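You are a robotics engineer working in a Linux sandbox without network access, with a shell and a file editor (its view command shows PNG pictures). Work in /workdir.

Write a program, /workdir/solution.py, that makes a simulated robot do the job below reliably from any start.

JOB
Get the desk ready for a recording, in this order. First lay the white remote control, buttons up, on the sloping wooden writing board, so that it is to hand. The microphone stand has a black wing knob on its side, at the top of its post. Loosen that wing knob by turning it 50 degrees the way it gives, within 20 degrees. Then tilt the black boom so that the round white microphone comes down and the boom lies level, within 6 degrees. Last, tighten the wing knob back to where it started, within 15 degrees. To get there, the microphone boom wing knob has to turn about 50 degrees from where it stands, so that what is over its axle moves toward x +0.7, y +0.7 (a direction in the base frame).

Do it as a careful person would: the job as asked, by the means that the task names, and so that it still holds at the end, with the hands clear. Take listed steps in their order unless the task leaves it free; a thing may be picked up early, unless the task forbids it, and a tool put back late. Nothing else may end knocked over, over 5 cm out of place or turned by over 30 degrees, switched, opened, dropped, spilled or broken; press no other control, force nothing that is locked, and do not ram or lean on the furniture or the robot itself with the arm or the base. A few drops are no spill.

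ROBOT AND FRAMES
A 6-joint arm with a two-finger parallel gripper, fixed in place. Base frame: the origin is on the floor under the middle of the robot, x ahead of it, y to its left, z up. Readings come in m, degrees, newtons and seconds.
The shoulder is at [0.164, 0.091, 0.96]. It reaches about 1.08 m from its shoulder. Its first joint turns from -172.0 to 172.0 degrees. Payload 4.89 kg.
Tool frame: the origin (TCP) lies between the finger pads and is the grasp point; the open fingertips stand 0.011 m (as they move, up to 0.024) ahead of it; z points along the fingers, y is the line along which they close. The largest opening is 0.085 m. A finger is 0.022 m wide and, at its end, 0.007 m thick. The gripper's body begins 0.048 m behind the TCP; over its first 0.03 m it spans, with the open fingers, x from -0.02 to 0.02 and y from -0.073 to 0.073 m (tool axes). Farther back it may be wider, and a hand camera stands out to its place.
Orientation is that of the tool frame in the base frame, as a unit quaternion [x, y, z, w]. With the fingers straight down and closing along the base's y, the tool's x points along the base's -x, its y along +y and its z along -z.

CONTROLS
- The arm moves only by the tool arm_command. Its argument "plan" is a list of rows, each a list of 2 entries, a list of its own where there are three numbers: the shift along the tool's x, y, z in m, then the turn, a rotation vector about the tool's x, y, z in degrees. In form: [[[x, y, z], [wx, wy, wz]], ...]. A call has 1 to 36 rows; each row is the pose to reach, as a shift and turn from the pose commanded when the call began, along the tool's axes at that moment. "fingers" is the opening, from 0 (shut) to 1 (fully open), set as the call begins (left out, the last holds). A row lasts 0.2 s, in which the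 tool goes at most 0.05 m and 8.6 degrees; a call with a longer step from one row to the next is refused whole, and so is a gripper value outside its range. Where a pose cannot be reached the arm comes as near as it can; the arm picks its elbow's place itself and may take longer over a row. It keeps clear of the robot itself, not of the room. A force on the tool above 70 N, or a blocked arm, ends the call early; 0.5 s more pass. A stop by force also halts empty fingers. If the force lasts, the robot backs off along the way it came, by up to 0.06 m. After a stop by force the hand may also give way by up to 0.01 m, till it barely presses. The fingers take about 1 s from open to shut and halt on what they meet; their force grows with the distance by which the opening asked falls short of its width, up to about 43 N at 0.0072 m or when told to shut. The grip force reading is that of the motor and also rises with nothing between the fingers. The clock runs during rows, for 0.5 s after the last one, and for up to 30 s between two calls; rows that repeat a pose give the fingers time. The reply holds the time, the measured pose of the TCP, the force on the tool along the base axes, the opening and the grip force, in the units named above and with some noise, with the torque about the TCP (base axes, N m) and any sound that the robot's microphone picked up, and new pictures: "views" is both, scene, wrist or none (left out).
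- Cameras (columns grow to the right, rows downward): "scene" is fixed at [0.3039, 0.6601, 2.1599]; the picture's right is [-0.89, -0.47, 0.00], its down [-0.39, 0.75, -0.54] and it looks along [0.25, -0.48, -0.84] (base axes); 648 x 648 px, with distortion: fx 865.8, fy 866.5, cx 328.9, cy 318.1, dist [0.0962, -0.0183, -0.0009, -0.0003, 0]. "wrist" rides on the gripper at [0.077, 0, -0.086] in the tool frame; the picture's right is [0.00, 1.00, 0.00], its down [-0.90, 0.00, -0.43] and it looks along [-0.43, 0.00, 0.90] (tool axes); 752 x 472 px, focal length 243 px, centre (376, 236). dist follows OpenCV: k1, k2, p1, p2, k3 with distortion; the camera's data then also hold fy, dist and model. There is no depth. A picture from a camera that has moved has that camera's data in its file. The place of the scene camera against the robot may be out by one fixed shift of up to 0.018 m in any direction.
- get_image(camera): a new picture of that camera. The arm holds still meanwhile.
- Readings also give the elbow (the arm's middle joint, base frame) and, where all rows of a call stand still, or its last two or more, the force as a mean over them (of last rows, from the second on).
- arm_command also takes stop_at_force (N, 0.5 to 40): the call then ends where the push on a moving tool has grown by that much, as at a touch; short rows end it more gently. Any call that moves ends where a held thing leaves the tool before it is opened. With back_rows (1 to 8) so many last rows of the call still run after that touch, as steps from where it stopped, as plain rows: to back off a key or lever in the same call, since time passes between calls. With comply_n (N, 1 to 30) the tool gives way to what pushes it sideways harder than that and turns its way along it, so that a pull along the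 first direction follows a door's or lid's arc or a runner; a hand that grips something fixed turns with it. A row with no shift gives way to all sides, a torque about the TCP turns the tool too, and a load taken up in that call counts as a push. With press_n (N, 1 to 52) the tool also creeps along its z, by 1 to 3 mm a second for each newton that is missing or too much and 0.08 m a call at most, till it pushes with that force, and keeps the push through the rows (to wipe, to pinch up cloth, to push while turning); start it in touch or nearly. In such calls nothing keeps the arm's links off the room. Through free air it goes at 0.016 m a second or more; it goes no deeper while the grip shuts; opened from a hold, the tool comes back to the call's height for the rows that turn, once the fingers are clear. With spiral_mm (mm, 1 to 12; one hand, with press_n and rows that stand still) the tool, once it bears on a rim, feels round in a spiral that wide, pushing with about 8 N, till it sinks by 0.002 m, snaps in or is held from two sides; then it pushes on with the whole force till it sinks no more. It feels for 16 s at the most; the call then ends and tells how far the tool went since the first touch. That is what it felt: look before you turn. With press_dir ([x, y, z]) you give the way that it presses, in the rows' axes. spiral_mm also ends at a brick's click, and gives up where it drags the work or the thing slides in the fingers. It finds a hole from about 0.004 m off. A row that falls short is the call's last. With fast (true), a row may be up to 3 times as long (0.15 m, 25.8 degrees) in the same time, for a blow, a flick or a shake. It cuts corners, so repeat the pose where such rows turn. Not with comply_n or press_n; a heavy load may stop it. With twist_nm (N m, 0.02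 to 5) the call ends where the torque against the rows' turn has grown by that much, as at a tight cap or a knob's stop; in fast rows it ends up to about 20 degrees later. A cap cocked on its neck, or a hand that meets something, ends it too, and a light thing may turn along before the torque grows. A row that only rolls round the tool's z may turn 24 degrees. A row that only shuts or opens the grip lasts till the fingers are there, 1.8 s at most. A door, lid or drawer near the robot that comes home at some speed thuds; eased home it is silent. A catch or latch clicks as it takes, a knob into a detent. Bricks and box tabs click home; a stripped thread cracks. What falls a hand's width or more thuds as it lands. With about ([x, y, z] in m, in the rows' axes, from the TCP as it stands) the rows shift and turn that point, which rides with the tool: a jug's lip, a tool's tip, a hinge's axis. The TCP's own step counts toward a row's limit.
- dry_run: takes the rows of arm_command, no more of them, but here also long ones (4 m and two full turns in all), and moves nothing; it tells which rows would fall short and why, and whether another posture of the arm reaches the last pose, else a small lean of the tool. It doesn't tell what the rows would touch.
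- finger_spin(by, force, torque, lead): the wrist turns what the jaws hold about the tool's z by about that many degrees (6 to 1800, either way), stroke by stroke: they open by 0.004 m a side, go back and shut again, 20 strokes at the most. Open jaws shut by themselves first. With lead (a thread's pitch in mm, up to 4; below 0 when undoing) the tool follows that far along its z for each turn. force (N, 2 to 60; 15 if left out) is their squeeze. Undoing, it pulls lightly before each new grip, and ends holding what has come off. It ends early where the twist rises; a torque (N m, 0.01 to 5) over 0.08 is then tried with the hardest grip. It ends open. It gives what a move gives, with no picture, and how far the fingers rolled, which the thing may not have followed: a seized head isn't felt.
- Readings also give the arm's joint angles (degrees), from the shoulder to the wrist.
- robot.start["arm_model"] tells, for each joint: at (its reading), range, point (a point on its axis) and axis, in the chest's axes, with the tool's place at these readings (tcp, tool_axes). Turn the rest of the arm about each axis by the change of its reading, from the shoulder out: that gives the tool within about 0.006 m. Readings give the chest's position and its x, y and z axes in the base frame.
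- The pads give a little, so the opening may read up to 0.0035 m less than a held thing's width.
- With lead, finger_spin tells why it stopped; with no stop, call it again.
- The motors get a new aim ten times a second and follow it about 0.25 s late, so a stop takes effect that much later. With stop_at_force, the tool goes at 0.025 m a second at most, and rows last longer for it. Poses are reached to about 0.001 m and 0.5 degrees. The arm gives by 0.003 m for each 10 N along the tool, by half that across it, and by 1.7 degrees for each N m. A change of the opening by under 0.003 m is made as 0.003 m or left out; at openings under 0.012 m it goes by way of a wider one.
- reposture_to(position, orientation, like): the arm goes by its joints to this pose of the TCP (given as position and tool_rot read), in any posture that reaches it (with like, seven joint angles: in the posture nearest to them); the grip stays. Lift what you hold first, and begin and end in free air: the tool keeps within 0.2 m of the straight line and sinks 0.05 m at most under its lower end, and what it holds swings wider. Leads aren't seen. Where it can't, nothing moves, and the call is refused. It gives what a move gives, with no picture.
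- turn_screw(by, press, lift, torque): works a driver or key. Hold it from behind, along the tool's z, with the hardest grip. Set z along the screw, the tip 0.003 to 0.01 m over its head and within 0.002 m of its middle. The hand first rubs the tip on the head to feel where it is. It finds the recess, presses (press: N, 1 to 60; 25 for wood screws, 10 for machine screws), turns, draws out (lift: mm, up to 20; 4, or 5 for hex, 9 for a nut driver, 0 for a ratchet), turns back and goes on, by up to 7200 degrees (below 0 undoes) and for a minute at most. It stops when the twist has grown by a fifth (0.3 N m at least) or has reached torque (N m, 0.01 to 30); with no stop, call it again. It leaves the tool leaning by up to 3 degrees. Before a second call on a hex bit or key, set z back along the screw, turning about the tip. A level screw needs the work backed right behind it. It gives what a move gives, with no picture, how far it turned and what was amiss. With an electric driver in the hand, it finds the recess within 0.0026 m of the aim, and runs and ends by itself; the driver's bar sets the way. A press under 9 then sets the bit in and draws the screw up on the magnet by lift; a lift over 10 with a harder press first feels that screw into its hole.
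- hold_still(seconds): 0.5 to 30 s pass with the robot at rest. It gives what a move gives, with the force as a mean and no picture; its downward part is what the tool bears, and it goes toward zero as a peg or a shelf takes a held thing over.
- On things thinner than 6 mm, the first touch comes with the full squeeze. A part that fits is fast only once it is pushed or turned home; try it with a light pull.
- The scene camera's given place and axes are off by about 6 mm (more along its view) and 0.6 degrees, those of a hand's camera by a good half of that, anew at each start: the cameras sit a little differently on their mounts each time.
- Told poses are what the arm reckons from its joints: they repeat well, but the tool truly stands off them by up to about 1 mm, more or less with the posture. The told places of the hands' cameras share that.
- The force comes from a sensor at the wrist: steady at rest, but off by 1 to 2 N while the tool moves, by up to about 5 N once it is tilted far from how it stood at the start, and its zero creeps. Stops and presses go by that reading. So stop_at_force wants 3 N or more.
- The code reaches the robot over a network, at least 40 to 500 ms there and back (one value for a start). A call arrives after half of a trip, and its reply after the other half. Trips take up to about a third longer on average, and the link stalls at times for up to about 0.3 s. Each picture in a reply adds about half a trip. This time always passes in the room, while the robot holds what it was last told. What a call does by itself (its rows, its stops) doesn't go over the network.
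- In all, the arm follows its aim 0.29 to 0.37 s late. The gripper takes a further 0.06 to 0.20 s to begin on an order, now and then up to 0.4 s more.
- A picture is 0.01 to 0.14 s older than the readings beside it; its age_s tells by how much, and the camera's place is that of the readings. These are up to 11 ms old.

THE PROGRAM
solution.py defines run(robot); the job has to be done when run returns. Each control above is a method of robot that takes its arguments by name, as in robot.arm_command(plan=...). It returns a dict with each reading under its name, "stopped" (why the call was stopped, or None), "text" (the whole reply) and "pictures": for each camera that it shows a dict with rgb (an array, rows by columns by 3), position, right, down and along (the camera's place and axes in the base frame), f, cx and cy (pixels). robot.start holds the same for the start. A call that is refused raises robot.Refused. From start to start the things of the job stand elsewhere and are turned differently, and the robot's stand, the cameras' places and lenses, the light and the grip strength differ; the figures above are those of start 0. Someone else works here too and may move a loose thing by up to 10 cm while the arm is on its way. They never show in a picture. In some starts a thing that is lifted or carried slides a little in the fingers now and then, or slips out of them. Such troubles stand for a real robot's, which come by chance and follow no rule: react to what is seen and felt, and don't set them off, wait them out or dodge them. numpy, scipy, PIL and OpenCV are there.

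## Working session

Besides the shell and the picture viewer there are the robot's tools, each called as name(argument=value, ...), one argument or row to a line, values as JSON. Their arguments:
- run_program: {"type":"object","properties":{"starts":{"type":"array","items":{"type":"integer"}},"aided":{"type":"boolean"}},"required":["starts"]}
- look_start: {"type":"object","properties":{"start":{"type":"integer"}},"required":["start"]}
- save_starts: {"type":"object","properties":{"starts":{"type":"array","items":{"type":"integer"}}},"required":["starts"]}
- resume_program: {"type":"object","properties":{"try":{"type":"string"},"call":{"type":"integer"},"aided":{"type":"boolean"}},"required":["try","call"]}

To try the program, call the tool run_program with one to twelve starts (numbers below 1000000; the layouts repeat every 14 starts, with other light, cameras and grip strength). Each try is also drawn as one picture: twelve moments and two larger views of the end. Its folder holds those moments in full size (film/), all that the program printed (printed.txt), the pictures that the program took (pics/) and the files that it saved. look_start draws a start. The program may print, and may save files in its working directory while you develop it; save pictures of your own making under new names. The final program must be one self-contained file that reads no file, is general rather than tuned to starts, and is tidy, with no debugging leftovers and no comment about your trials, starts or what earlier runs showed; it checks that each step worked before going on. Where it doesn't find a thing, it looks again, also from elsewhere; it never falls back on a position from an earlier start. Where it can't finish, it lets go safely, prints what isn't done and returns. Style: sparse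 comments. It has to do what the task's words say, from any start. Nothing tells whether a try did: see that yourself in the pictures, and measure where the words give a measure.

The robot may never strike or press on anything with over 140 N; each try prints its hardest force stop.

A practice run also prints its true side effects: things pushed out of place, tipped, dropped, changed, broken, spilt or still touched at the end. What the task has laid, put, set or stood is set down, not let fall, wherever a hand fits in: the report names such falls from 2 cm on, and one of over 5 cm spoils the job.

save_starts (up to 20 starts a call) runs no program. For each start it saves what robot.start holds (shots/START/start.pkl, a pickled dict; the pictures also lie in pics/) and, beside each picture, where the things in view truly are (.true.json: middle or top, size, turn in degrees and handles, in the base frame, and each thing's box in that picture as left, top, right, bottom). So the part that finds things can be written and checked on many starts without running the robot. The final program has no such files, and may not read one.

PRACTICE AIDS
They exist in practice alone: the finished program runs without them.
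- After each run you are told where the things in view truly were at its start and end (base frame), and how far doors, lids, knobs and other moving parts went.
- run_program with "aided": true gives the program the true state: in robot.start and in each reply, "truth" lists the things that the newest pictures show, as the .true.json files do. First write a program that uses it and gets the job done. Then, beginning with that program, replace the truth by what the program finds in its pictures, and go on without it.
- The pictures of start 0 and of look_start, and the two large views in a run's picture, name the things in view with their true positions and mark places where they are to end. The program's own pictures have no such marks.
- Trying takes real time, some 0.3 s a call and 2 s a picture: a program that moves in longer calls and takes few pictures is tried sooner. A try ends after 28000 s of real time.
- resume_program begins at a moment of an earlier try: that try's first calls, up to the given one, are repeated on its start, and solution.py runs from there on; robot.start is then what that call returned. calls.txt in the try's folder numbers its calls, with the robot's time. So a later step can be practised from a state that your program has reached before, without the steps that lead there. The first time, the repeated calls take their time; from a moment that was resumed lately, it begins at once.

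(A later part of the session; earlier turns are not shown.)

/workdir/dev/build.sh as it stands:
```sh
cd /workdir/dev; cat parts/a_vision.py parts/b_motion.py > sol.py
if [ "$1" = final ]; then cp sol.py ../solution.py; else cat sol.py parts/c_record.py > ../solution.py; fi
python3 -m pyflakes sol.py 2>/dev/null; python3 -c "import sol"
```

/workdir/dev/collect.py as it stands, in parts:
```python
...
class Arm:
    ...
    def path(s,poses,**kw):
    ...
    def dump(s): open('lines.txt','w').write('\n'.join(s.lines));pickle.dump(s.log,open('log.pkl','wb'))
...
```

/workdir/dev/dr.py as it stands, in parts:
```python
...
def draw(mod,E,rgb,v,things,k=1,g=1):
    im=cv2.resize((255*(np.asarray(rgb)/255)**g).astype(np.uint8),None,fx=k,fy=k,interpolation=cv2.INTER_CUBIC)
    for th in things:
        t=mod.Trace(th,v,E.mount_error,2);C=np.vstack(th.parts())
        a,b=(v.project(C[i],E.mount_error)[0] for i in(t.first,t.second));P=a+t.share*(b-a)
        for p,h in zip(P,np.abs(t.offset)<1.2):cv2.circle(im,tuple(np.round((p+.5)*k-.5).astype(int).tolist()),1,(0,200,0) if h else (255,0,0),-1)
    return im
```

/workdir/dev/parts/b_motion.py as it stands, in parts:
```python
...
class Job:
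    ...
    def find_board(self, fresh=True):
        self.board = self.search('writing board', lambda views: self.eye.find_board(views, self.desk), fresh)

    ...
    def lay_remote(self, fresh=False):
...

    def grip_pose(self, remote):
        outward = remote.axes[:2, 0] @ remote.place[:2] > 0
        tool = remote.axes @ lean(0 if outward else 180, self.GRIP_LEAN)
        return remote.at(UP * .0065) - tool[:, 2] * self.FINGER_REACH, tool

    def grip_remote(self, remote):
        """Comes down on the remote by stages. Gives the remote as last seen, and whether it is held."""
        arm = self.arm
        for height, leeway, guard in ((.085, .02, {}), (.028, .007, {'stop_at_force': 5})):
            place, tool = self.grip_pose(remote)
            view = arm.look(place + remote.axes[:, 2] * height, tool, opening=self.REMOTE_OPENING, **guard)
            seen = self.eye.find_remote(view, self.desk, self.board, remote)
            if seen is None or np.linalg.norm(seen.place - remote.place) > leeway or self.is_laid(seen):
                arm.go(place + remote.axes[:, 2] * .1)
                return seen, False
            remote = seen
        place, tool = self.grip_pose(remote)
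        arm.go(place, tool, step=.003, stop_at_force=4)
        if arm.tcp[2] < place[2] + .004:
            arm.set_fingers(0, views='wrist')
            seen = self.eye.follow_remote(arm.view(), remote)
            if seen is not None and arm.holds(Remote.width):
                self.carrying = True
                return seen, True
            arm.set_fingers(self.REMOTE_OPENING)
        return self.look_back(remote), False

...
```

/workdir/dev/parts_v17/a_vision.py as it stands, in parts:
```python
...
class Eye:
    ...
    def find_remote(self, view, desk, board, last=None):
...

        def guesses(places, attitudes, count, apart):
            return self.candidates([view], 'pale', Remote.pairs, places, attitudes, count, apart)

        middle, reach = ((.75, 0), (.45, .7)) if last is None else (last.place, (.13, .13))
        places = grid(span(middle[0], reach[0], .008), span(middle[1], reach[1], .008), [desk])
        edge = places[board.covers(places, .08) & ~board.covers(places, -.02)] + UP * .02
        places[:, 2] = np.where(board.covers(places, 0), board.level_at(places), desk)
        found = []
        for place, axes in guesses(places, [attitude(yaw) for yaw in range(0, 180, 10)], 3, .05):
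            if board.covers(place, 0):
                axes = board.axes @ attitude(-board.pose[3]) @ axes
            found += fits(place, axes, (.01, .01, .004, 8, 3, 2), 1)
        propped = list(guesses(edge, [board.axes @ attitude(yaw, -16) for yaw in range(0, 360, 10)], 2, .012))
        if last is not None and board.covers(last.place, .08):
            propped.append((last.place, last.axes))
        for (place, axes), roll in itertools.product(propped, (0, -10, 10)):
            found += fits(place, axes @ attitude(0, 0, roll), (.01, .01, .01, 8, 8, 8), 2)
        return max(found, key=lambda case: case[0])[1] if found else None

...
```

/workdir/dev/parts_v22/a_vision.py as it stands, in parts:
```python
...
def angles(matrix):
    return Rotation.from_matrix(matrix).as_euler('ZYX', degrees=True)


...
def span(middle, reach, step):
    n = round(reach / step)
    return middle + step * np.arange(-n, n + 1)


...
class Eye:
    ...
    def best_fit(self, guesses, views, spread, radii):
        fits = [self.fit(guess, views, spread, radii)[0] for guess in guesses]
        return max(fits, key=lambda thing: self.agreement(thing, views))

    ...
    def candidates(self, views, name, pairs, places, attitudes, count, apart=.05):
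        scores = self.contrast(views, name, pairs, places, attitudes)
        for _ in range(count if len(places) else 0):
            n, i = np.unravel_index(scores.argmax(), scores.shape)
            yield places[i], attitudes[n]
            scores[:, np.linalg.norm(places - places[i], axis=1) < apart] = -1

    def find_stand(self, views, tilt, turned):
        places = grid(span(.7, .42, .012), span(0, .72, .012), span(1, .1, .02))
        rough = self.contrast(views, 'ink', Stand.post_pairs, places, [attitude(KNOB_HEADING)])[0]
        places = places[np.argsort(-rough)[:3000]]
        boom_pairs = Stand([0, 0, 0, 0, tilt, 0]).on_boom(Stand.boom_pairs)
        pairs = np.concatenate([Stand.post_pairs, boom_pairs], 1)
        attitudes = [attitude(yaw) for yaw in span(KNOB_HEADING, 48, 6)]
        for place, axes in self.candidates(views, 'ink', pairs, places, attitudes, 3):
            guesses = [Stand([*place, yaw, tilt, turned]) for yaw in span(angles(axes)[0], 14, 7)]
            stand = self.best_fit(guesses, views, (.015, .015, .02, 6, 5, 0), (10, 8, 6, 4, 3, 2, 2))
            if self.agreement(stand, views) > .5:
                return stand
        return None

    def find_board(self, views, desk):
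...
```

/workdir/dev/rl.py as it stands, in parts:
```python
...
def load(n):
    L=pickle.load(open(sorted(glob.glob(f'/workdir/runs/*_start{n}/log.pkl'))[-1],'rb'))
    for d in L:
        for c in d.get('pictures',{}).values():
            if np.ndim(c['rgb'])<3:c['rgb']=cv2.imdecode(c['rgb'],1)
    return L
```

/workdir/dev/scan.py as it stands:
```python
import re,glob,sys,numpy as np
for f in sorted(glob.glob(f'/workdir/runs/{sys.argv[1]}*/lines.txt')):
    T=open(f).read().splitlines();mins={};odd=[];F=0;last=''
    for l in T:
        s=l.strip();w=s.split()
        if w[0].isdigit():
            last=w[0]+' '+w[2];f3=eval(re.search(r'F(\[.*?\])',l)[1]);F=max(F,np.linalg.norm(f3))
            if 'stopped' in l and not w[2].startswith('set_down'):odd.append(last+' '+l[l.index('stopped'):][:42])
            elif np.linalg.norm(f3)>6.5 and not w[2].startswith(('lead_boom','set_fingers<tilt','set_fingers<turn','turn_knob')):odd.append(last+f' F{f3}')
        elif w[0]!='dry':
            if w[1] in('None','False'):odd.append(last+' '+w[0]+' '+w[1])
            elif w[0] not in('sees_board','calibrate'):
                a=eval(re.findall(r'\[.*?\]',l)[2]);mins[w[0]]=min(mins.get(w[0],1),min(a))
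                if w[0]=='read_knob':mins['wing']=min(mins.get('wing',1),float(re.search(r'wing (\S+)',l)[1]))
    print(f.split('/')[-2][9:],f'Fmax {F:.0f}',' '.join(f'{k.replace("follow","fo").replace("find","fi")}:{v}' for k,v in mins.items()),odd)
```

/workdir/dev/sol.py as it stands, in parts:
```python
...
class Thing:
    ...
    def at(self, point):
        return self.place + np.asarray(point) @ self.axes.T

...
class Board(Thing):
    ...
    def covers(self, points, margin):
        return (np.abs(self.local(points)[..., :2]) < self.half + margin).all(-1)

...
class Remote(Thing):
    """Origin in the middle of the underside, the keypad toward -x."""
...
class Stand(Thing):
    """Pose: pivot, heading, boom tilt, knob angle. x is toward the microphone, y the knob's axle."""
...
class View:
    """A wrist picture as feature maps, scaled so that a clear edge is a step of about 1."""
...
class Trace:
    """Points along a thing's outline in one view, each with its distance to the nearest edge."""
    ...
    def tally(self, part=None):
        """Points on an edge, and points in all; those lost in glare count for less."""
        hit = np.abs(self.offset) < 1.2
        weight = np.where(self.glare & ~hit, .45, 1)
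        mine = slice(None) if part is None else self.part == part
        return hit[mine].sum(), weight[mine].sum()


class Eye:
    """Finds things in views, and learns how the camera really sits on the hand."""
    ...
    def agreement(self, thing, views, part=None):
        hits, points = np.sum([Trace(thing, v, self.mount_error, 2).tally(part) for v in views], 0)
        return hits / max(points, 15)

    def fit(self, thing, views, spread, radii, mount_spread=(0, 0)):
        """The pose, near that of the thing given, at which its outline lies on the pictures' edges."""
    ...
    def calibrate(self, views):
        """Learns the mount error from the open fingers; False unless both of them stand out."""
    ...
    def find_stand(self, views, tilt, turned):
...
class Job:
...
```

```bash
cd /workdir/dev && python3 scan.py 024 | cut -c1-330; grep -v "dry " ../runs/024_start411008/lines.txt | sed 's/stopped in row/row/; s/, /,/g' | cut -c1-135 | head -120
```

```text
296812 Fmax 17 fi_stand:0.85 fi_board:0.7 fi_remote:0.87 fo_remote:0.59 fo_stand:0.45 read_knob:0.52 wing:0.82 []
298213 Fmax 17 fi_stand:0.76 fi_board:0.78 fi_remote:0.83 fo_remote:0.59 fo_stand:0.48 read_knob:0.48 wing:0.88 ['1 survey calibrate False', '2 survey calibrate False', '3 survey calibrate False', '4 survey calibrate False', '12 hop<carry stopped in row 4: the held thing left the ']
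411008 Fmax 2 fi_stand:0.06 fi_board:0.6 fi_remote:0.45 fo_remote:0.58 ['13 hop<carry stopped in row 2: the force on the tool ch', '20 look_back<lay_remote sees_board False', '28 grip_remote<lay_remote find_remote None', '34 grip_remote<lay_remote find_remote None', '54 look_back<lay_remote sees_board False', '68 look_back<lay_r
423117 Fmax 20 fi_stand:0.78 fi_board:0.85 fi_remote:0.85 fo_remote:0.67 fo_stand:0.49 read_knob:0.5 wing:0.91 []
435226 Fmax 15 fi_stand:0.88 fi_board:0.87 fi_remote:0.85 fo_remote:0.69 fo_stand:0.49 read_knob:0.52 wing:0.89 []
447335 Fmax 17 fi_stand:0.7 fi_board:0.81 fi_remote:0.87 fo_remote:0.66 fo_stand:0.53 read_knob:0.56 wing:0.89 []
459444 Fmax 17 fi_stand:0.88 fi_board:0.88 fi_remote:0.89 fo_remote:0.66 fo_stand:0.56 read_knob:0.57 wing:0.89 []
471553 Fmax 16 fi_stand:0.82 fi_board:0.81 fi_remote:0.87 fo_remote:0.59 fo_stand:0.33 read_knob:0.54 wing:0.79 []
483662 Fmax 17 fi_stand:0.87 fi_board:0.74 fi_remote:0.89 fo_remote:0.71 fo_stand:0.48 read_knob:0.55 wing:0.87 ['18 look_back<lay_remote sees_board False']
495771 Fmax 18 fi_stand:0.79 fi_board:0.91 fi_remote:0.82 fo_remote:0.63 fo_stand:0.45 read_knob:0.47 wing:0.83 []
507880 Fmax 17 fi_stand:0.8 fi_board:0.85 fi_remote:0.87 fo_remote:0.61 fo_stand:0.47 read_knob:0.55 wing:0.82 ['1 survey calibrate False', '2 survey calibrate False', '3 survey calibrate False', '4 survey calibrate False']
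519989 Fmax 19 fi_stand:0.75 fi_board:0.95 fi_remote:0.84 fo_remote:0.6 fo_stand:0.53 read_knob:0.54 wing:0.9 []
0 t2 rise<survey p[0.5174,-0.1621,1.2797] F[-0.5,0.1,0.0] w0.0853 0.0   
1 t5 survey p[0.5995,-0.1696,1.2805] F[0.4,-0.2,-0.1] w0.0853 0.0 PIC  
    calibrate True [1.0,-0.4,4.7,-0.0,-0.0,-0.1] [0.82,0.59]
2 t8 search<survey p[0.5999,-0.1701,1.2807] F[-0.8,0.5,-0.3] w0.0853 0.0 PIC  
3 t10 search<survey p[0.5293,0.0798,1.2797] F[-0.8,0.3,-0.1] w0.0853 0.0 PIC  
    find_stand [0.6649,0.3333,0.9635] [45.6,24.7,0.0] [0.75,0.06]
    find_board [1.0928,-0.3742,0.7332] [314.7,0.1,10.1] [0.62,0.71]
    find_remote [0.8107,0.023,0.6926] [-18.5,-0.9,0.1] [0.91]
4 t18 grip_remote<lay_remote p[0.7997,0.026,0.8042] F[0.3,-0.2,0.5] w0.0643 0.0 PIC  
    find_remote [0.8005,0.0204,0.7068] [-17.9,-0.4,0.2] [0.88]
5 t22 grip_remote<lay_remote p[0.7927,0.0229,0.7633] F[-0.2,-0.3,0.8] w0.0643 0.1 PIC  
    find_remote [0.801,0.0202,0.7064] [-17.8,-0.7,-0.0] [0.86]
6 t25 grip_remote<lay_remote p[0.7936,0.0225,0.7343] F[0.3,0.0,0.8] w0.0643 0.1   
7 t27 set_fingers<grip_remote p[0.7936,0.0225,0.7345] F[0.5,0.1,0.9] w0.0404 35.8 PIC  
    follow_remote [0.8014,0.0201,0.7066] [-17.5,-0.8,0.4] [0.62]
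    follow_remote [0.8014,0.0202,0.7066] [-17.5,-0.8,0.6] [0.62]
8 t30 hop<carry p[0.7937,0.0225,0.7365] F[0.2,-0.3,-0.5] w0.0404 36.2   
9 t36 hop<carry p[0.8161,-0.0857,0.7372] F[0.0,0.2,-0.8] w0.0404 36.3 PIC  
    follow_remote [0.8263,-0.0891,0.7087] [-32.8,-1.1,5.6] [0.6]
10 t38 hop<carry p[0.8162,-0.0856,0.7389] F[0.1,-0.4,-0.5] w0.0404 35.8   
11 t43 hop<carry p[0.8324,-0.1746,0.739] F[0.5,0.4,-0.8] w0.0404 35.5 PIC  
    follow_remote [0.8411,-0.1768,0.7115] [-45.3,0.2,10.6] [0.66]
12 t45 hop<carry p[0.8325,-0.1748,0.7647] F[0.3,-0.3,-1.0] w0.0404 35.9   
13 t47 hop<carry p[0.8428,-0.189,0.7654] F[0.0,-0.5,-0.7] w0.0404 34.9 PIC row 2: the force on the tool changed by as much a 
    follow_remote [0.8515,-0.191,0.7378] [-45.2,0.2,10.8] [0.62]
14 t48 hop<carry p[0.8424,-0.1887,0.7752] F[0.1,-1.0,-0.3] w0.0404 35.9   
15 t54 hop<carry p[0.8181,-0.0813,0.7751] F[0.8,-1.0,-0.2] w0.0404 36.0 PIC  
    follow_remote [0.8265,-0.0837,0.7475] [-31.0,-1.2,5.2] [0.63]
16 t60 hop<carry p[0.7937,0.0224,0.7473] F[0.6,-0.5,-0.5] w0.0404 35.2 PIC  
    follow_remote [0.8016,0.0199,0.7195] [-17.4,-0.9,0.3] [0.62]
17 t63 set_down<carry p[0.7939,0.0223,0.7346] F[0.0,-0.3,0.2] w0.0404 35.9  row 9: the force on the tool changed by as much a 
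18 t64 set_fingers<carry p[0.7939,0.0222,0.7346] F[0.0,-0.3,-0.1] w0.064 0.0   
19 t66 look_back<lay_remote p[0.7941,0.0227,0.7849] F[0.4,0.5,0.1] w0.064 0.1 PIC  
20 t68 look_back<lay_remote p[0.7185,0.0485,0.8851] F[0.4,-0.3,0.2] w0.0853 0.0 PIC  
    sees_board False
21 t71 rise<search p[0.7184,0.0485,1.0847] F[-0.4,-0.2,-0.2] w0.0853 0.0   
22 t74 search<find_board p[0.6005,-0.1693,1.2802] F[0.2,0.8,-0.1] w0.0853 0.1 PIC  
23 t76 search<find_board p[0.5294,0.0795,1.2784] F[0.1,-0.7,-0.2] w0.0853 0.1 PIC  
    find_board [1.0922,-0.3736,0.7339] [314.6,-0.4,10.0] [0.84,0.72]
    find_remote [0.8105,0.0164,0.6969] [-17.6,-3.1,-0.1] [0.73]
24 t82 grip_remote<lay_remote p[0.7968,0.0196,0.8096] F[-0.1,0.0,0.0] w0.064 0.0 PIC  
    find_remote [0.8015,0.0199,0.7067] [-17.9,-0.4,-0.1] [0.91]
25 t86 grip_remote<lay_remote p[0.7941,0.0229,0.7633] F[0.8,-0.3,0.1] w0.064 0.0 PIC  
    find_remote [0.8122,0.014,0.6958] [-16.8,-5.3,0.8] [0.45]
26 t88 grip_remote<lay_remote p[0.794,0.0232,0.8341] F[-0.1,-0.4,0.2] w0.064 0.0   
27 t89 grip_remote<lay_remote p[0.7933,0.0171,0.8082] F[-0.4,-0.3,-0.3] w0.064 0.1 PIC  
    find_remote [0.8018,0.0196,0.7061] [-18.0,-0.6,-0.0] [0.9]
28 t93 grip_remote<lay_remote p[0.794,0.022,0.7614] F[-0.1,0.1,0.6] w0.064 0.1 PIC  
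    find_remote None
29 t95 grip_remote<lay_remote p[0.7927,0.0229,0.8341] F[-0.2,-0.4,-0.2] w0.064 0.1   
30 t97 rise<search p[0.7372,0.0217,0.9542] F[0.4,0.5,0.1] w0.064 0.1   
31 t100 search<find_board p[0.5985,-0.1688,1.2804] F[0.0,0.3,-0.1] w0.0853 0.0 PIC  
32 t103 search<find_board p[0.5305,0.0805,1.2804] F[-0.6,0.3,-0.2] w0.0853 0.1 PIC  
    find_board [1.0956,-0.3759,0.7333] [315.0,0.0,10.1] [0.62,0.65]
    find_remote [0.8116,0.023,0.6926] [-18.2,-0.8,0.1] [0.91]
33 t110 grip_remote<lay_remote p[0.803,0.0236,0.8052] F[-0.5,-0.3,0.3] w0.064 0.2 PIC  
    find_remote [0.8015,0.0199,0.7066] [-17.9,-0.3,-0.1] [0.93]
34 t113 grip_remote<lay_remote p[0.7938,0.0226,0.7628] F[0.2,-0.1,0.1] w0.064 0.1 PIC  
    find_remote None
35 t115 grip_remote<lay_remote p[0.7936,0.0228,0.8346] F[-0.3,-0.5,0.3] w0.064 0.0   
36 t117 rise<search p[0.7387,0.0205,0.9551] F[0.1,-0.1,-0.2] w0.064 0.1   
37 t121 search<find_board p[0.6015,-0.1705,1.28] F[0.8,0.7,0.3] w0.0853 0.1 PIC  
38 t123 search<find_board p[0.5304,0.08,1.2804] F[-0.2,0.1,-0.1] w0.0853 0.1 PIC  
    find_board [1.0942,-0.3739,0.7337] [314.4,-0.3,10.3] [0.74,0.61]
    find_remote [0.8119,0.0231,0.6927] [-18.3,-0.9,0.1] [0.91]
39 t130 grip_remote<lay_remote p[0.8044,0.027,0.8072] F[-0.1,0.4,0.1] w0.064 0.0 PIC  
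    find_remote [0.8031,0.0187,0.703] [-17.5,-2.3,-0.1] [0.76]
40 t133 grip_remote<lay_remote p[0.7935,0.0217,0.7585] F[-0.2,0.0,0.1] w0.064 0.2 PIC  
    find_remote [0.8018,0.0198,0.7059] [-17.8,-0.9,0.4] [0.8]
41 t137 grip_remote<lay_remote p[0.7939,0.0217,0.7337] F[0.6,-0.7,-0.2] w0.064 0.0   
42 t139 set_fingers<grip_remote p[0.794,0.0218,0.7339] F[0.3,-0.9,0.2] w0.0404 36.2 PIC  
    follow_remote [0.8025,0.0194,0.7059] [-17.9,-1.3,0.6] [0.6]
    follow_remote [0.8025,0.0194,0.7059] [-17.9,-1.2,0.7] [0.6]
43 t142 hop<carry p[0.7946,0.0217,0.7479] F[0.6,0.4,-0.6] w0.0404 36.1   
44 t148 hop<carry p[0.817,-0.0855,0.747] F[1.4,0.2,-0.8] w0.0404 35.8 PIC  
    follow_remote [0.8254,-0.0875,0.7201] [-32.4,-0.9,5.9] [0.6]
45 t153 hop<carry p[0.8365,-0.1743,0.748] F[0.3,0.0,-0.6] w0.0404 35.9 PIC  
    follow_remote [0.8454,-0.1768,0.7214] [-46.0,-0.4,10.2] [0.62]
46 t155 hop<carry p[0.8365,-0.1744,0.772] F[0.2,-0.9,-1.3] w0.0404 35.4   
47 t160 hop<carry p[0.9037,-0.2614,0.7717] F[-0.3,0.2,-0.5] w0.0404 35.1 PIC  
    follow_remote [0.9113,-0.2631,0.7459] [-46.8,0.1,10.2] [0.59]
48 t166 hop<carry p[0.9703,-0.3482,0.7701] F[0.5,0.3,-1.0] w0.0404 35.8 PIC  
    follow_remote [0.9792,-0.3506,0.7434] [-44.9,-0.4,10.3] [0.61]
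49 t169 hop<carry p[0.9877,-0.3718,0.7688] F[-0.8,-0.9,-0.2] w0.0404 36.3 PIC  
    follow_remote [0.9967,-0.3742,0.7419] [-45.8,-0.5,11.0] [0.64]
50 t171 set_down<carry p[0.9888,-0.3716,0.7629] F[-0.2,-0.7,1.5] w0.0404 36.5  row 7: the force on the tool changed by as much a 
51 t172 set_down<carry p[0.9876,-0.3715,0.7627] F[-0.1,-1.0,1.9] w0.0404 35.5  row 3: the force on the tool changed by as much a 
52 t174 set_fingers<carry p[0.9878,-0.3712,0.7628] F[0.4,-0.5,0.5] w0.064 0.1   
53 t176 look_back<lay_remote p[0.9875,-0.3717,0.8118] F[0.0,-0.5,-0.4] w0.064 0.0 PIC  
54 t178 look_back<lay_remote p[0.9134,-0.3421,0.9118] F[0.9,-0.3,-0.1] w0.0853 0.0 PIC  
    sees_board False
55 t181 rise<search p[0.9138,-0.342,1.1122] F[0.5,-0.3,-0.3] w0.0853 0.1   
56 t184 search<find_board p[0.5994,-0.1704,1.2799] F[-0.2,0.9,-0.3] w0.0853 0.1 PIC  
57 t187 search<find_board p[0.5301,0.0795,1.2816] F[-0.7,0.0,0.5] w0.0853 0.1 PIC  
    find_board [1.0948,-0.3753,0.7335] [314.9,-0.1,10.0] [0.6,0.63]
    find_remote [0.9953,-0.373,0.7381] [-45.3,0.5,8.9] [0.91]
58 t194 grip_remote<lay_remote p[0.9802,-0.3779,0.8495] F[-0.2,-0.4,-0.2] w0.064 0.0 PIC  
    find_remote [0.9968,-0.3735,0.7354] [-45.5,-0.6,9.8] [0.91]
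59 t199 grip_remote<lay_remote p[0.9838,-0.3743,0.7908] F[0.4,-0.1,0.2] w0.064 0.2 PIC  
    find_remote [0.9965,-0.3731,0.7361] [-45.6,-0.5,10.5] [0.86]
60 t203 grip_remote<lay_remote p[0.988,-0.3706,0.7641] F[-0.1,-0.4,0.3] w0.064 0.1   
61 t205 set_fingers<grip_remote p[0.9879,-0.3707,0.7643] F[-0.4,-0.4,0.4] w0.0404 36.2 PIC  
    follow_remote [0.9975,-0.3733,0.7359] [-45.8,-0.8,11.3] [0.59]
    follow_remote [0.9976,-0.3732,0.7359] [-45.7,-0.7,11.5] [0.58]
62 t208 hop<carry p[0.9878,-0.3707,0.7726] F[-0.1,-0.6,-1.5] w0.0404 35.9   
63 t211 hop<carry p[0.9664,-0.3612,0.7734] F[-0.6,-1.2,-1.0] w0.0404 35.7 PIC  
    follow_remote [0.9757,-0.364,0.745] [-45.0,-0.5,10.1] [0.6]
64 t213 set_down<carry p[0.9671,-0.3616,0.7636] F[0.7,0.2,0.6] w0.0404 35.9  row 8: the force on the tool changed by as much a 
65 t215 set_down<carry p[0.9666,-0.3621,0.7633] F[-0.5,-0.2,0.5] w0.0404 36.2  row 4: the force on the tool changed by as much a 
66 t216 set_fingers<carry p[0.966,-0.3623,0.7631] F[-0.1,0.4,0.6] w0.064 0.1   
67 t218 look_back<lay_remote p[0.9659,-0.3621,0.8122] F[0.4,-0.5,0.2] w0.064 0.1 PIC  
68 t220 look_back<lay_remote p[0.8918,-0.3314,0.912] F[-0.2,0.0,-0.2] w0.0853 0.2 PIC  
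    sees_board False
69 t223 rise<search p[0.8916,-0.3319,1.1121] F[-0.4,-0.1,-0.5] w0.0853 0.0   
70 t226 search<find_board p[0.6011,-0.1696,1.281] F[-1.3,0.5,0.0] w0.0853 0.1 PIC  
71 t229 search<find_board p[0.5288,0.0793,1.2812] F[-0.1,-0.5,-0.4] w0.0853 0.0 PIC  
    find_board [1.0944,-0.3752,0.7335] [314.9,-0.2,10.0] [0.61,0.69]
    find_remote [0.9751,-0.3638,0.7356] [-45.6,0.2,8.8] [0.9]
72 t236 grip_remote<lay_remote p[0.9577,-0.3677,0.8455] F[-0.3,-0.1,0.2] w0.064 0.2 PIC  
    find_remote [0.9756,-0.3642,0.734] [-45.7,-0.5,9.7] [0.9]
```

```bash
cd /workdir/dev && cat > t28.py <<'E'
import sol,rl,dr,numpy as np,cv2,glob,re
L=rl.load(411008);E=sol.Eye();E.calibrate([sol.View(L[1])]);V=[sol.View(L[i]) for i in (2,3)]
S=E.find_stand(V,20,0);T=E.fit(sol.Stand([.6557,.2997,.9786,45,25,0]),V,(.002,.002,.002,1,1,0),(3,2,2))[0]
print(S.pose.round(4),[E.agreement(S,[v]) for v in V],T.pose.round(4),[E.agreement(T,[v]) for v in V])
print([[sol.Trace(s,v,E.mount_error,2).tally() for v in V] for s in (S,T)])
cv2.imwrite('o.png',np.hstack([dr.draw(sol,E,L[i]['pictures']['wrist']['rgb'],v,[S]) for i,v in zip((2,3),V)])[...,::-1])
rows=[]
for f in sorted(glob.glob('/workdir/runs/*/lines.txt')):
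    for l in open(f):
        if 'find_stand [' in l:
            a=[eval(x) for x in re.findall(r'\[.*?\]',l)];rows.append((round((a[0][2]-.9786)*1e3,1),a[2],f.split('/')[-2]));break
rows.sort(key=lambda r:-abs(r[0]));print(len(rows),rows[:10]);print(sorted(rows,key=lambda r:min(r[1]))[:8])
E
python3 t28.py
```

```text
[ 0.6649  0.3333  0.9635 45.592  24.7493  0.    ] [np.float64(0.7538461538461538), np.float64(0.06451612903225806)] [ 0.6549  0.3009  0.9818 45.4685 24.8337  0.    ] [np.float64(0.9197080291970803), np.float64(0.7285714285714285)]
[[(np.int64(98), np.float64(130.0)), (np.int64(4), np.float64(62.0))], [(np.int64(126), np.float64(137.0)), (np.int64(51), np.float64(70.0))]]
83 [(-15.1, [0.75, 0.06], '024_start411008'), (-4.1, [0.91, 0.87], '024_start483662'), (3.3, [0.7, 0.74], '012_start1001'), (3.1, [0.88, 0.75], '006_start100'), (3.1, [0.95, 0.96], '012_start3007'), (-2.9, [0.93, 0.86], '013_start1'), (2.5, [0.94, 0.78], '008_start108'), (2.5, [0.93, 0.84], '021_start10'), (2.3, [0.88, 0.84], '012_start8053'), (2.2, [0.78, 0.79], '014_start5')]
[(-15.1, [0.75, 0.06], '024_start411008'), (1.7, [0.35, 0.47], '009_start119'), (3.3, [0.7, 0.74], '012_start1001'), (-1.1, [0.7, 0.76], '024_start447335'), (0.7, [0.71, 0.79], '011_start119'), (0.3, [0.72, 0.78], '010_start119'), (-1.5, [0.73, 0.78], '008_start105'), (-1.1, [0.73, 0.75], '014_start7')]
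```

View /workdir/dev/o.png

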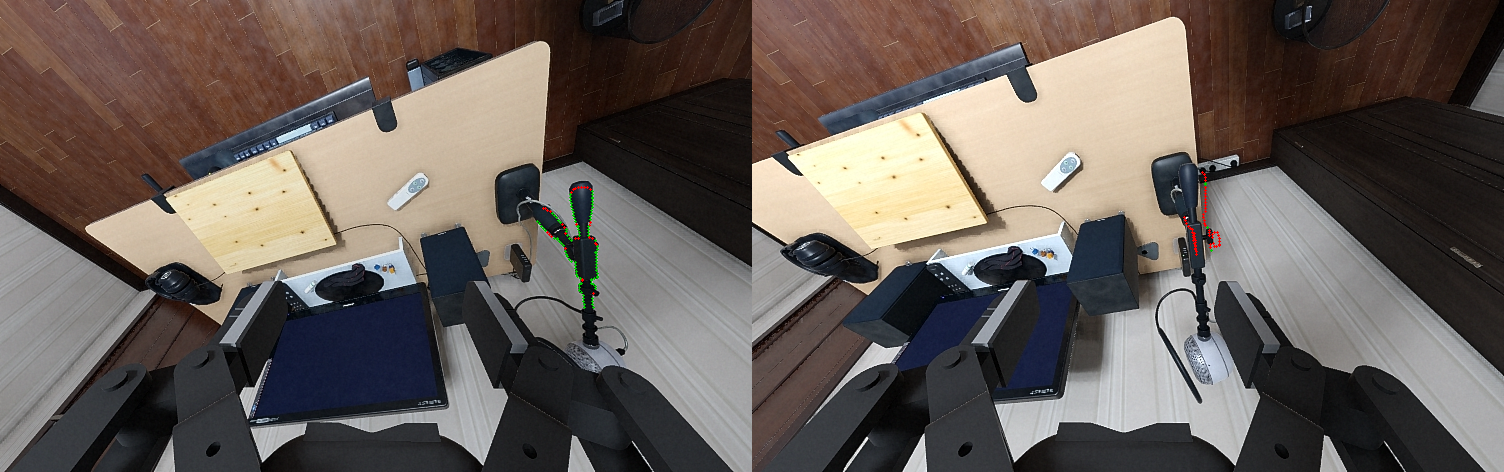

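```bash
cd /workdir/dev && cat > mkstand.py <<'E'
import sol,pickle,glob,re,numpy as np,cv2
C=[]
for f in sorted(glob.glob('/workdir/runs/*/log.pkl')):
    run=f.split('/')[-2]
    if run[:3]<'008':continue
    T=open(f.replace('log.pkl','lines.txt')).read()
    L=pickle.load(open(f,'rb'))
    P=[d for d in L if d.get('pictures') and d['tag'].startswith('search') and d['position'][2]>1.27]
    if len(P)<2 or np.ndim(P[0]['pictures']['wrist']['rgb'])>2:continue
    cal=re.findall(r'calibrate \w+ (\[.*?\])',T);rk=re.findall(r'read_knob (\[.*?\]) (\[.*?\])',T)
    if not cal:continue
    true=eval(rk[0][0]) if rk else [.6557,.2997,.9786] if '411008' in run else None
    if true is None:continue
    cal=np.array(eval(cal[-1]))/([1e3]*3+[1]*3)
    keep=lambda d:{k:d[k] for k in('position','tool_rot','grip_width','pictures')}
    C.append(dict(run=run,cal=cal,true=np.array(true),R=[keep(d) for d in P[:2]],tilt=20,turned=0))
    if len(rk)>3 and len(P)>=4 and P[-1]['t']>L[-1]['t']-1 and abs(P[-2]['position'][1]+.17)<.01:
        C.append(dict(run=run+'e',cal=cal,true=np.array(eval(rk[-1][0])),R=[keep(d) for d in P[-2:]],tilt=0,turned=0))
pickle.dump(C,open('stands.pkl','wb'));print(len(C))
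E
python3 mkstand.py
cat > t29.py <<'E'
import sol,pickle,numpy as np,cv2,sys,time
cv2.setNumThreads(1)
C=pickle.load(open('stands.pkl','rb'))
def views(c):
    return [sol.View(dict(r,pictures={'wrist':dict(r['pictures']['wrist'],rgb=cv2.imdecode(r['pictures']['wrist']['rgb'],1))})) for r in c['R']]
def one(a):
    n,seed=a;c=C[n];E=sol.Eye();E.mount_error=c['cal'].copy();V=views(c);shift=np.zeros(3)
    if seed:
        rng=np.random.default_rng(seed*1000+n);shift=rng.uniform(-.012,.012,3)
        E.mount_error+=rng.normal(0,1,6)*([.0003]*3+[.1]*3)
        for v in V:v.origin=v.origin+shift
    t=time.process_time();s=E.find_stand(V,c['tilt'],0);t=time.process_time()-t
    return c['run'],None if s is None else (s.place-shift-c['true'])*1e3,None if s is None else [round(float(E.agreement(s,[v])),2) for v in V],t
if __name__=='__main__':
    from multiprocessing import Pool
    with Pool(2) as P:
        for seed in map(int,sys.argv[1:]):
            R=P.map(one,[(n,seed) for n in range(len(C))],2);ok=[r for r in R if r[1] is not None]
            print(seed,'none',[r[0] for r in R if r[1] is None],'z rms',np.sqrt(np.mean([r[1][2]**2 for r in ok])).round(1),'cpu',np.mean([r[3] for r in R]).round(1))
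            print('  worst',[(r[0],r[1].round().tolist(),r[2]) for r in sorted(ok,key=lambda r:-np.linalg.norm(r[1]))[:4]])
            print('  lowest',[(r[0],r[2]) for r in sorted(ok,key=lambda r:min(r[2]))[:4]],flush=True)
E
time python3 t29.py 0 1 2
```

```text
137
0 none [] z rms 1.9 cpu 1.0
  worst [('024_start411008', [9.0, 34.0, -16.0], [0.76, 0.07]), ('009_start116', [4.0, 6.0, -4.0], [0.84, 0.5]), ('016_start14e', [-5.0, -3.0, -1.0], [0.95, 0.91]), ('016_start14', [-5.0, -3.0, -1.0], [0.93, 0.94])]
  lowest [('024_start411008', [0.76, 0.07]), ('009_start116', [0.84, 0.5]), ('014_start3e', [0.91, 0.65]), ('012_start5021e', [0.91, 0.67])]
1 none [] z rms 3.6 cpu 1.0
  worst [('021_start10', [16.0, 45.0, -24.0], [0.69, 0.14]), ('014_start4', [13.0, 40.0, -21.0], [0.72, 0.06]), ('009_start122', [8.0, 32.0, -20.0], [0.78, 0.11]), ('016_start14e', [-6.0, -3.0, -1.0], [0.97, 0.82])]
  lowest [('014_start4', [0.72, 0.06]), ('009_start122', [0.78, 0.11]), ('021_start10', [0.69, 0.14]), ('014_start3e', [0.91, 0.65])]
2 none [] z rms 3.1 cpu 1.1
  worst [('015_start10', [13.0, 46.0, -23.0], [0.68, 0.09]), ('009_start122', [5.0, 27.0, -20.0], [0.76, 0.09]), ('014_start4e', [7.0, 4.0, -2.0], [0.94, 0.84]), ('016_start14e', [-6.0, -4.0, -2.0], [0.96, 0.86])]
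  lowest [('009_start122', [0.76, 0.09]), ('015_start10', [0.68, 0.09]), ('014_start3e', [0.91, 0.65]), ('009_start110e', [0.92, 0.66])]
real	3m44.793s
user	7m3.913s
sys	0m19.457s
```

```bash
cd /workdir/dev && python3 - <<'E'
p='parts/a_vision.py';s=open(p).read()
old="""        for place, axes in self.candidates(views, 'ink', pairs, places, attitudes, 3):
            guesses = [Stand([*place, yaw, tilt, turned]) for yaw in span(angles(axes)[0], 14, 7)]
            stand = self.best_fit(guesses, views, (.015, .015, .02, 6, 5, 0), (10, 8, 6, 4, 3, 2, 2))
            if self.agreement(stand, views) > .5:
                return stand
        return None
"""
new="""        found = []
        for place, axes in self.candidates(views, 'ink', pairs, places, attitudes, 8, .02):
            guesses = [Stand([*place, yaw, tilt, turned]) for yaw in span(angles(axes)[0], 14, 7)]
            stand = self.best_fit(guesses, views, (.015, .015, .02, 6, 5, 0), (10, 8, 6, 4, 3, 2, 2))
            found.append((min(self.agreement(stand, [view]) for view in views), stand))
            if found[-1][0] > .65:
                break
        score, stand = max(found, key=lambda case: case[0])
        return stand if score > .45 else None
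"""
assert old in s;s=s.replace(old,new);open(p,'w').write(s)
E
sh build.sh; time python3 t29.py 0 1 2 3 4
```

```text
0 none [] z rms 1.4 cpu 1.0
  worst [('016_start14e', [-5.0, -3.0, -1.0], [0.95, 0.91]), ('016_start14', [-5.0, -3.0, -1.0], [0.93, 0.94]), ('014_start4e', [5.0, 2.0, -2.0], [0.94, 0.83]), ('024_start423117', [-4.0, -3.0, 2.0], [0.9, 0.8])]
  lowest [('014_start3e', [0.91, 0.66]), ('012_start5021e', [0.91, 0.67]), ('012_start8053e', [0.89, 0.67]), ('023_start291208e', [0.9, 0.68])]
1 none [] z rms 1.6 cpu 1.0
  worst [('016_start14e', [-6.0, -3.0, -1.0], [0.97, 0.82]), ('024_start423117', [-5.0, -3.0, 2.0], [0.9, 0.79]), ('009_start113', [-5.0, -1.0, -2.0], [0.93, 0.77]), ('016_start14', [-5.0, -3.0, -1.0], [0.93, 0.94])]
  lowest [('023_start291208e', [0.89, 0.65]), ('014_start3e', [0.91, 0.66]), ('009_start110e', [0.91, 0.67]), ('012_start5021e', [0.93, 0.67])]
2 none [] z rms 1.7 cpu 1.1
  worst [('014_start4e', [7.0, 4.0, -2.0], [0.94, 0.84]), ('016_start14e', [-6.0, -4.0, -2.0], [0.96, 0.86]), ('024_start411008', [0.0, 2.0, 6.0], [0.92, 0.7]), ('013_start5e', [-5.0, -2.0, 3.0], [0.78, 0.77])]
  lowest [('009_start110e', [0.92, 0.66]), ('014_start3e', [0.91, 0.66]), ('012_start8053e', [0.89, 0.68]), ('023_start291208e', [0.9, 0.68])]
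3 none [] z rms 1.7 cpu 1.1
  worst [('013_start4', [7.0, 2.0, -2.0], [0.93, 0.88]), ('016_start14e', [-6.0, -2.0, -1.0], [0.93, 0.89]), ('009_start116e', [6.0, 1.0, -1.0], [0.91, 0.9]), ('016_start14', [-5.0, -3.0, -1.0], [0.92, 0.94])]
  lowest [('009_start110e', [0.91, 0.66]), ('014_start3e', [0.91, 0.66]), ('012_start1001e', [0.67, 0.75]), ('012_start2003e', [0.96, 0.67])]
4 none [] z rms 1.6 cpu 1.2
  worst [('016_start14e', [-6.0, -3.0, -1.0], [0.96, 0.86]), ('009_start110', [-5.0, -4.0, -1.0], [0.88, 0.75]), ('008_start104', [-2.0, -3.0, -4.0], [0.9, 0.87]), ('024_start296812', [-4.0, -4.0, 0.0], [0.86, 0.8])]
  lowest [('014_start3e', [0.91, 0.65]), ('023_start291208e', [0.89, 0.66]), ('012_start2003e', [0.96, 0.67]), ('009_start110e', [0.92, 0.68])]
real	6m33.565s
user	11m46.398s
sys	1m10.966s
```

```bash
cd /workdir/dev && python3 - <<'E'
p='parts/b_motion.py';s=open(p).read()
old="""                return seen, False
            remote = seen
"""
new="""                return seen, False
            remote = seen
            self.gauge_desk(remote)
"""
assert old in s;s=s.replace(old,new)
old="""    def grip_pose(self, remote):
"""
new="""    def gauge_desk(self, remote):
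        \"\"\"Seen from close by, a remote that lies flat on the desk tells the desk's height best.\"\"\"
        flat = remote.axes[2, 2] > np.cos(np.radians(3))
        beside_board = not self.board.covers(remote.at(Remote.footprint), .02).any()
        if flat and beside_board and abs(remote.place[2] - self.desk) > .002:
            self.desk = remote.place[2]
            self.board = self.eye.find_board(self.overview, self.desk) or self.board

    def grip_pose(self, remote):
"""
assert old in s;s=s.replace(old,new)
open(p,'w').write(s)
E
sh build.sh; python3 - <<'E'
import glob,re,numpy as np
rows=[];Z=[]
for f in sorted(glob.glob('/workdir/runs/*/lines.txt')):
    run=f.split('/')[-2]
    if run[:3]<'012':continue
    T=open(f).read();c=re.findall(r'calibrate (\w+) (\[.*?\]) (\[.*?\])',T);r=re.findall(r' cal (\[.*?\])',T)
    if c and r:rows.append((run,len(c),c[-1][0],eval(c[-1][1]),(np.array(eval(r[-1]))-eval(c[-1][1])).round(1).tolist(),c[-1][2]))
    for m in re.finditer(r'grip_remote<lay_remote.*PIC.*\n\s+find_remote (\[.*?\]) (\[.*?\]) (\[.*?\])',T):
        p,a,sc=map(eval,m.groups())
        if p[2]<.714 and max(map(abs,a[1:]))<3:Z.append((round((p[2]-.7068)*1e3,1),sc[0],run))
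rows.sort(key=lambda r:-np.linalg.norm(r[4][:3]))
for r in rows[:5]:print(r)
print()
for r in rows:
    if r[1]>1:print(r)
Z.sort(key=lambda z:-abs(z[0]));print(len(Z),np.std([z[0] for z in Z]).round(2),Z[:6])
E
```

```text
('012_start12101', 1, 'True', [-3.2, 2.6, -7.0, -0.0, 0.0, 0.0], [0.1, -0.1, -1.1, 0.0, -0.0, 0.1], '[0.8, 0.6]')
('012_start2003', 1, 'True', [1.9, 2.7, -6.6, -0.0, -0.1, -0.2], [-0.5, -0.2, -0.9, 0.2, 0.0, 0.0], '[0.81, 0.69]')
('015_start8', 1, 'True', [-2.3, 3.3, -2.1, 0.0, -0.0, 0.1], [0.2, -0.2, -0.9, 0.1, -0.1, 0.1], '[0.82, 0.52]')
('024_start296812', 1, 'True', [1.9, 1.8, 8.7, -0.0, -0.0, -0.1], [0.8, 0.2, -0.2, -0.2, 0.0, -0.1], '[0.83, 0.46]')
('014_start3', 1, 'True', [0.7, -0.6, -1.6, -0.1, -0.1, -0.2], [0.3, 0.3, -0.7, 0.1, -0.1, -0.1], '[0.8, 0.49]')

('024_start298213', 5, 'True', [-0.0, -1.7, 3.2, -0.1, 0.2, 0.2], [0.2, 0.3, 0.5, -0.1, -0.1, 0.0], '[0.73, 0.73]')
('016_start13', 5, 'True', [-3.1, 0.8, 1.7, -0.0, 0.0, -0.0], [-0.3, -0.5, 0.1, 0.0, 0.1, -0.1], '[0.74, 0.77]')
('024_start507880', 5, 'True', [-0.1, -3.9, 1.8, -0.0, 0.1, 0.2], [0.5, 0.1, 0.3, -0.1, 0.1, -0.3], '[0.75, 0.75]')
('013_start2', 5, 'True', [1.1, -1.8, 3.7, 0.0, 0.1, 0.0], [-0.4, 0.0, 0.3, 0.1, 0.0, 0.0], '[0.73, 0.79]')
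135 0.77 [(-3.8, 0.76, '024_start411008'), (2.0, 0.82, '020_start151208'), (1.9, 0.9, '021_start3'), (1.9, 0.9, '021_start6'), (1.8, 0.91, '012_start4013'), (1.8, 0.9, '021_start3')]
```

```bash
cd /workdir/dev && cat > parts/g_desk.py <<'E'


_survey = getattr(Job.survey, 'orig', Job.survey)
def _bad_survey(self):
    _survey(self)
    error = .015 if self.stand.place[1] < .28 else -.015
    self.desk += error
    print('injected desk error', error)
_bad_survey.orig = _survey
Job.survey = _bad_survey
E
cat sol.py parts/c_record.py parts/g_desk.py > ../solution.py; python3 -c "import sys;sys.path.insert(0,'/workdir');import solution"
```

```text
(no output)
```

run_program(
  starts=[411008,291208,4,13],
)

```text
start 411008: the program ran to its end; ended at 189 s after 71 calls; force stops 0; side effects: none; picture: runs/025_start411008/film.png
truly, at the start (base frame, m): white remote control middle [0.801, 0.02, 0.715], turned 72.0 degrees; wooden writing slope middle [1.075, -0.366, 0.741], turned -45.0 degrees; microphone boom wing knob middle [0.635, 0.32, 0.979], turned to 0.0 degrees (shut 0.0, open 90.0); microphone boom middle [0.674, 0.307, 1.013], turned to 25.0 degrees (shut 0.0, open 35.0)
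truly, at the end (base frame, m): white remote control middle [0.98, -0.363, 0.744], turned 45.0 degrees; wooden writing slope middle [1.075, -0.366, 0.741], turned -45.0 degrees; microphone boom wing knob middle [0.635, 0.32, 0.979], turned to 0.3 degrees (shut 0.0, open 90.0); microphone boom middle [0.683, 0.315, 1.003], turned to 0.4 degrees (shut 0.0, open 35.0); microphone boom swivel middle [0.656, 0.3, 0.977], turned to -0.1 degrees (shut 0.0, open 60.0)
truly, parts that move: microphone boom wing knob turns from 0 (shut) to 90 (open) degrees: 0 at the start, 0 to 49.8 on the way, 0.3 at the end; microphone boom turns from 0 (shut) to 35 (open) degrees: 25 at the start, 0.4 to 25 on the way, 0.4 at the end; microphone boom swivel turns from 0 (shut) to 60 (open) degrees: -0 at the start, -0.1 to -0 on the way, -0.1 at the end; white remote's mode button slides from 0 (shut) to 1 (open) mm: -0 at the start, -0 to -0 on the way, -0 at the end; white remote's warmer button slides from 0 (shut) to 1 (open) mm: -0 at the start, -0 to -0 on the way, -0 at the end; white remote's cooler button slides from 0 (shut) to 1 (open) mm: -0 at the start, -0 to -0 on the way, -0 at the end; white remote's on button slides from 0 (shut) to 1 (open) mm: -0 at the start, -0 to -0 on the way, -0 at the end; blue key fob's button slides from 0 (shut) to 4 (open) mm: -0 at the start, -0 to -0 on the way, -0 at the end
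injected desk error -0.015
The remote lies on the board, the boom is level and the knob is tight.

start 291208: the program ran to its end; ended at 198 s after 71 calls; force stops 0; side effects: none; picture: runs/025_start291208/film.png
truly, at the start (base frame, m): white remote control middle [0.765, -0.016, 0.715], turned 72.0 degrees; wooden writing slope middle [1.011, -0.366, 0.741], turned -46.0 degrees; microphone boom wing knob middle [0.6, 0.285, 0.979], turned to 0.0 degrees (shut 0.0, open 90.0); microphone boom middle [0.639, 0.271, 1.013], turned to 25.0 degrees (shut 0.0, open 35.0); microphone boom swivel middle [0.62, 0.265, 0.977], turned to -0.0 degrees (shut 0.0, open 60.0)
truly, at the end (base frame, m): white remote control middle [0.972, -0.4, 0.746], turned 43.0 degrees; wooden writing slope middle [1.011, -0.366, 0.741], turned -46.0 degrees; microphone boom wing knob middle [0.6, 0.285, 0.979], turned to 2.2 degrees (shut 0.0, open 90.0); microphone boom middle [0.648, 0.28, 1.003], turned to 0.4 degrees (shut 0.0, open 35.0); microphone boom swivel middle [0.62, 0.265, 0.977], turned to -0.0 degrees (shut 0.0, open 60.0)
truly, parts that move: microphone boom wing knob turns from 0 (shut) to 90 (open) degrees: 0 at the start, 0 to 49.8 on the way, 2.2 at the end; microphone boom turns from 0 (shut) to 35 (open) degrees: 25 at the start, 0.4 to 25 on the way, 0.4 at the end; microphone boom swivel turns from 0 (shut) to 60 (open) degrees: -0 at the start, -0.1 to -0 on the way, -0 at the end; pop filter turns from 0 (shut) to 45 (open) degrees: 0 at the start, 0 to 0 on the way, 0 at the end; microphone turns from 0 (shut) to 30 (open) degrees: -0 at the start, -0.3 to -0 on the way, -0.3 at the end; white remote's mode button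 slides from 0 (shut) to 1 (open) mm: -0 at the start, -0 to -0 on the way, -0 at the end; white remote's cooler button slides from 0 (shut) to 1 (open) mm: -0 at the start, -0 to -0 on the way, -0 at the end; white remote's warmer button slides from 0 (shut) to 1 (open) mm: -0 at the start, -0 to -0 on the way, -0 at the end
injected desk error 0.015
The remote lies on the board, the boom is level and the knob is tight.

start 4: the program ran to its end; ended at 196 s after 68 calls; force stops 0; side effects: none; picture: runs/025_start4/film.png
truly, at the start (base frame, m): white remote control middle [0.765, 0.055, 0.715], turned 72.0 degrees; wooden writing slope middle [1.0, -0.22, 0.742], turned -50.0 degrees; microphone boom wing knob middle [0.6, 0.356, 0.979], turned to 0.0 degrees (shut 0.0, open 90.0); microphone boom middle [0.639, 0.342, 1.013], turned to 25.0 degrees (shut 0.0, open 35.0); microphone boom swivel middle [0.62, 0.335, 0.977], turned to -0.0 degrees (shut 0.0, open 60.0); microphone lead loop middle [0.715, 0.477, 1.074]
truly, at the end (base frame, m): white remote control middle [0.962, -0.256, 0.748], turned 40.0 degrees; wooden writing slope middle [1.0, -0.22, 0.742], turned -50.0 degrees; microphone boom wing knob middle [0.6, 0.356, 0.979], turned to 0.5 degrees (shut 0.0, open 90.0); microphone boom middle [0.648, 0.35, 1.003], turned to 0.8 degrees (shut 0.0, open 35.0); microphone boom swivel middle [0.62, 0.335, 0.977], turned to -0.7 degrees (shut 0.0, open 60.0)
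truly, parts that move: microphone boom wing knob turns from 0 (shut) to 90 (open) degrees: 0 at the start, 0 to 49.7 on the way, 0.5 at the end; microphone boom turns from 0 (shut) to 35 (open) degrees: 25 at the start, 0.8 to 25 on the way, 0.8 at the end; microphone boom swivel turns from 0 (shut) to 60 (open) degrees: -0 at the start, -0.7 to -0 on the way, -0.7 at the end; white remote's mode button slides from 0 (shut) to 1 (open) mm: -0 at the start, -0 to -0 on the way, -0 at the end; white remote's warmer button slides from 0 (shut) to 1 (open) mm: -0 at the start, -0 to -0 on the way, -0 at the end; white remote's cooler button slides from 0 (shut) to 1 (open) mm: -0 at the start, -0 to -0 on the way, -0 at the end; white remote's on button slides from 0 (shut) to 1 (open) mm: -0 at the start, -0 to -0 on the way, -0 at the end; blue key fob's button slides from 0 (shut) to 4 (open) mm: -0 at the start, -0 to -0 on the way, -0 at the end
injected desk error -0.015
The remote lies on the board, the boom is level and the knob is tight.

start 13: the program ran to its end; ended at 208 s after 83 calls; force stops 0; side effects: none; picture: runs/025_start13/film.png
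truly, at the start (base frame, m): white remote control middle [0.73, -0.051, 0.715], turned 72.0 degrees; wooden writing slope middle [0.996, -0.43, 0.741], turned -42.0 degrees; microphone boom wing knob middle [0.565, 0.249, 0.979], turned to 0.0 degrees (shut 0.0, open 90.0); microphone boom middle [0.603, 0.236, 1.013], turned to 25.0 degrees (shut 0.0, open 35.0); microphone boom swivel middle [0.585, 0.229, 0.977], turned to -0.0 degrees (shut 0.0, open 60.0); microphone lead loop middle [0.679, 0.371, 1.074]; microphone back plug middle [0.699, 0.396, 1.103], turned -45.0 degrees; microphone middle [0.738, 0.358, 1.117], turned to -0.0 degrees (shut 0.0, open 30.0); pop filter middle [0.776, 0.31, 1.127], turned to 0.0 degrees (shut 0.0, open 45.0)
truly, at the end (base frame, m): white remote control middle [0.94, -0.459, 0.745], turned 48.0 degrees; wooden writing slope middle [0.996, -0.43, 0.741], turned -42.0 degrees; microphone boom wing knob middle [0.565, 0.249, 0.979], turned to 0.6 degrees (shut 0.0, open 90.0); microphone boom middle [0.612, 0.244, 1.003], turned to 0.9 degrees (shut 0.0, open 35.0); microphone boom swivel middle [0.585, 0.229, 0.977], turned to -0.0 degrees (shut 0.0, open 60.0); microphone lead loop middle [0.697, 0.388, 0.998]
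truly, parts that move: microphone boom wing knob turns from 0 (shut) to 90 (open) degrees: 0 at the start, 0 to 49.9 on the way, 0.6 at the end; microphone boom turns from 0 (shut) to 35 (open) degrees: 25 at the start, 0.9 to 25 on the way, 0.9 at the end; microphone boom swivel turns from 0 (shut) to 60 (open) degrees: -0 at the start, -0.1 to -0 on the way, -0 at the end; microphone turns from 0 (shut) to 30 (open) degrees: -0 at the start, -0.3 to -0 on the way, -0.3 at the end; pop filter turns from 0 (shut) to 45 (open) degrees: 0 at the start, 0 to 0 on the way, -0 at the end; white remote's mode button slides from 0 (shut) to 1 (open) mm: -0 at the start, -0 to -0 on the way, -0 at the end; white remote's cooler button slides from 0 (shut) to 1 (open) mm: -0 at the start, -0 to -0 on the way, -0 at the end; white remote's warmer button slides from 0 (shut) to 1 (open) mm: -0 at the start, -0 to -0 on the way, -0 at the end
injected desk error 0.015
The remote lies on the board, the boom is level and the knob is tight.
```

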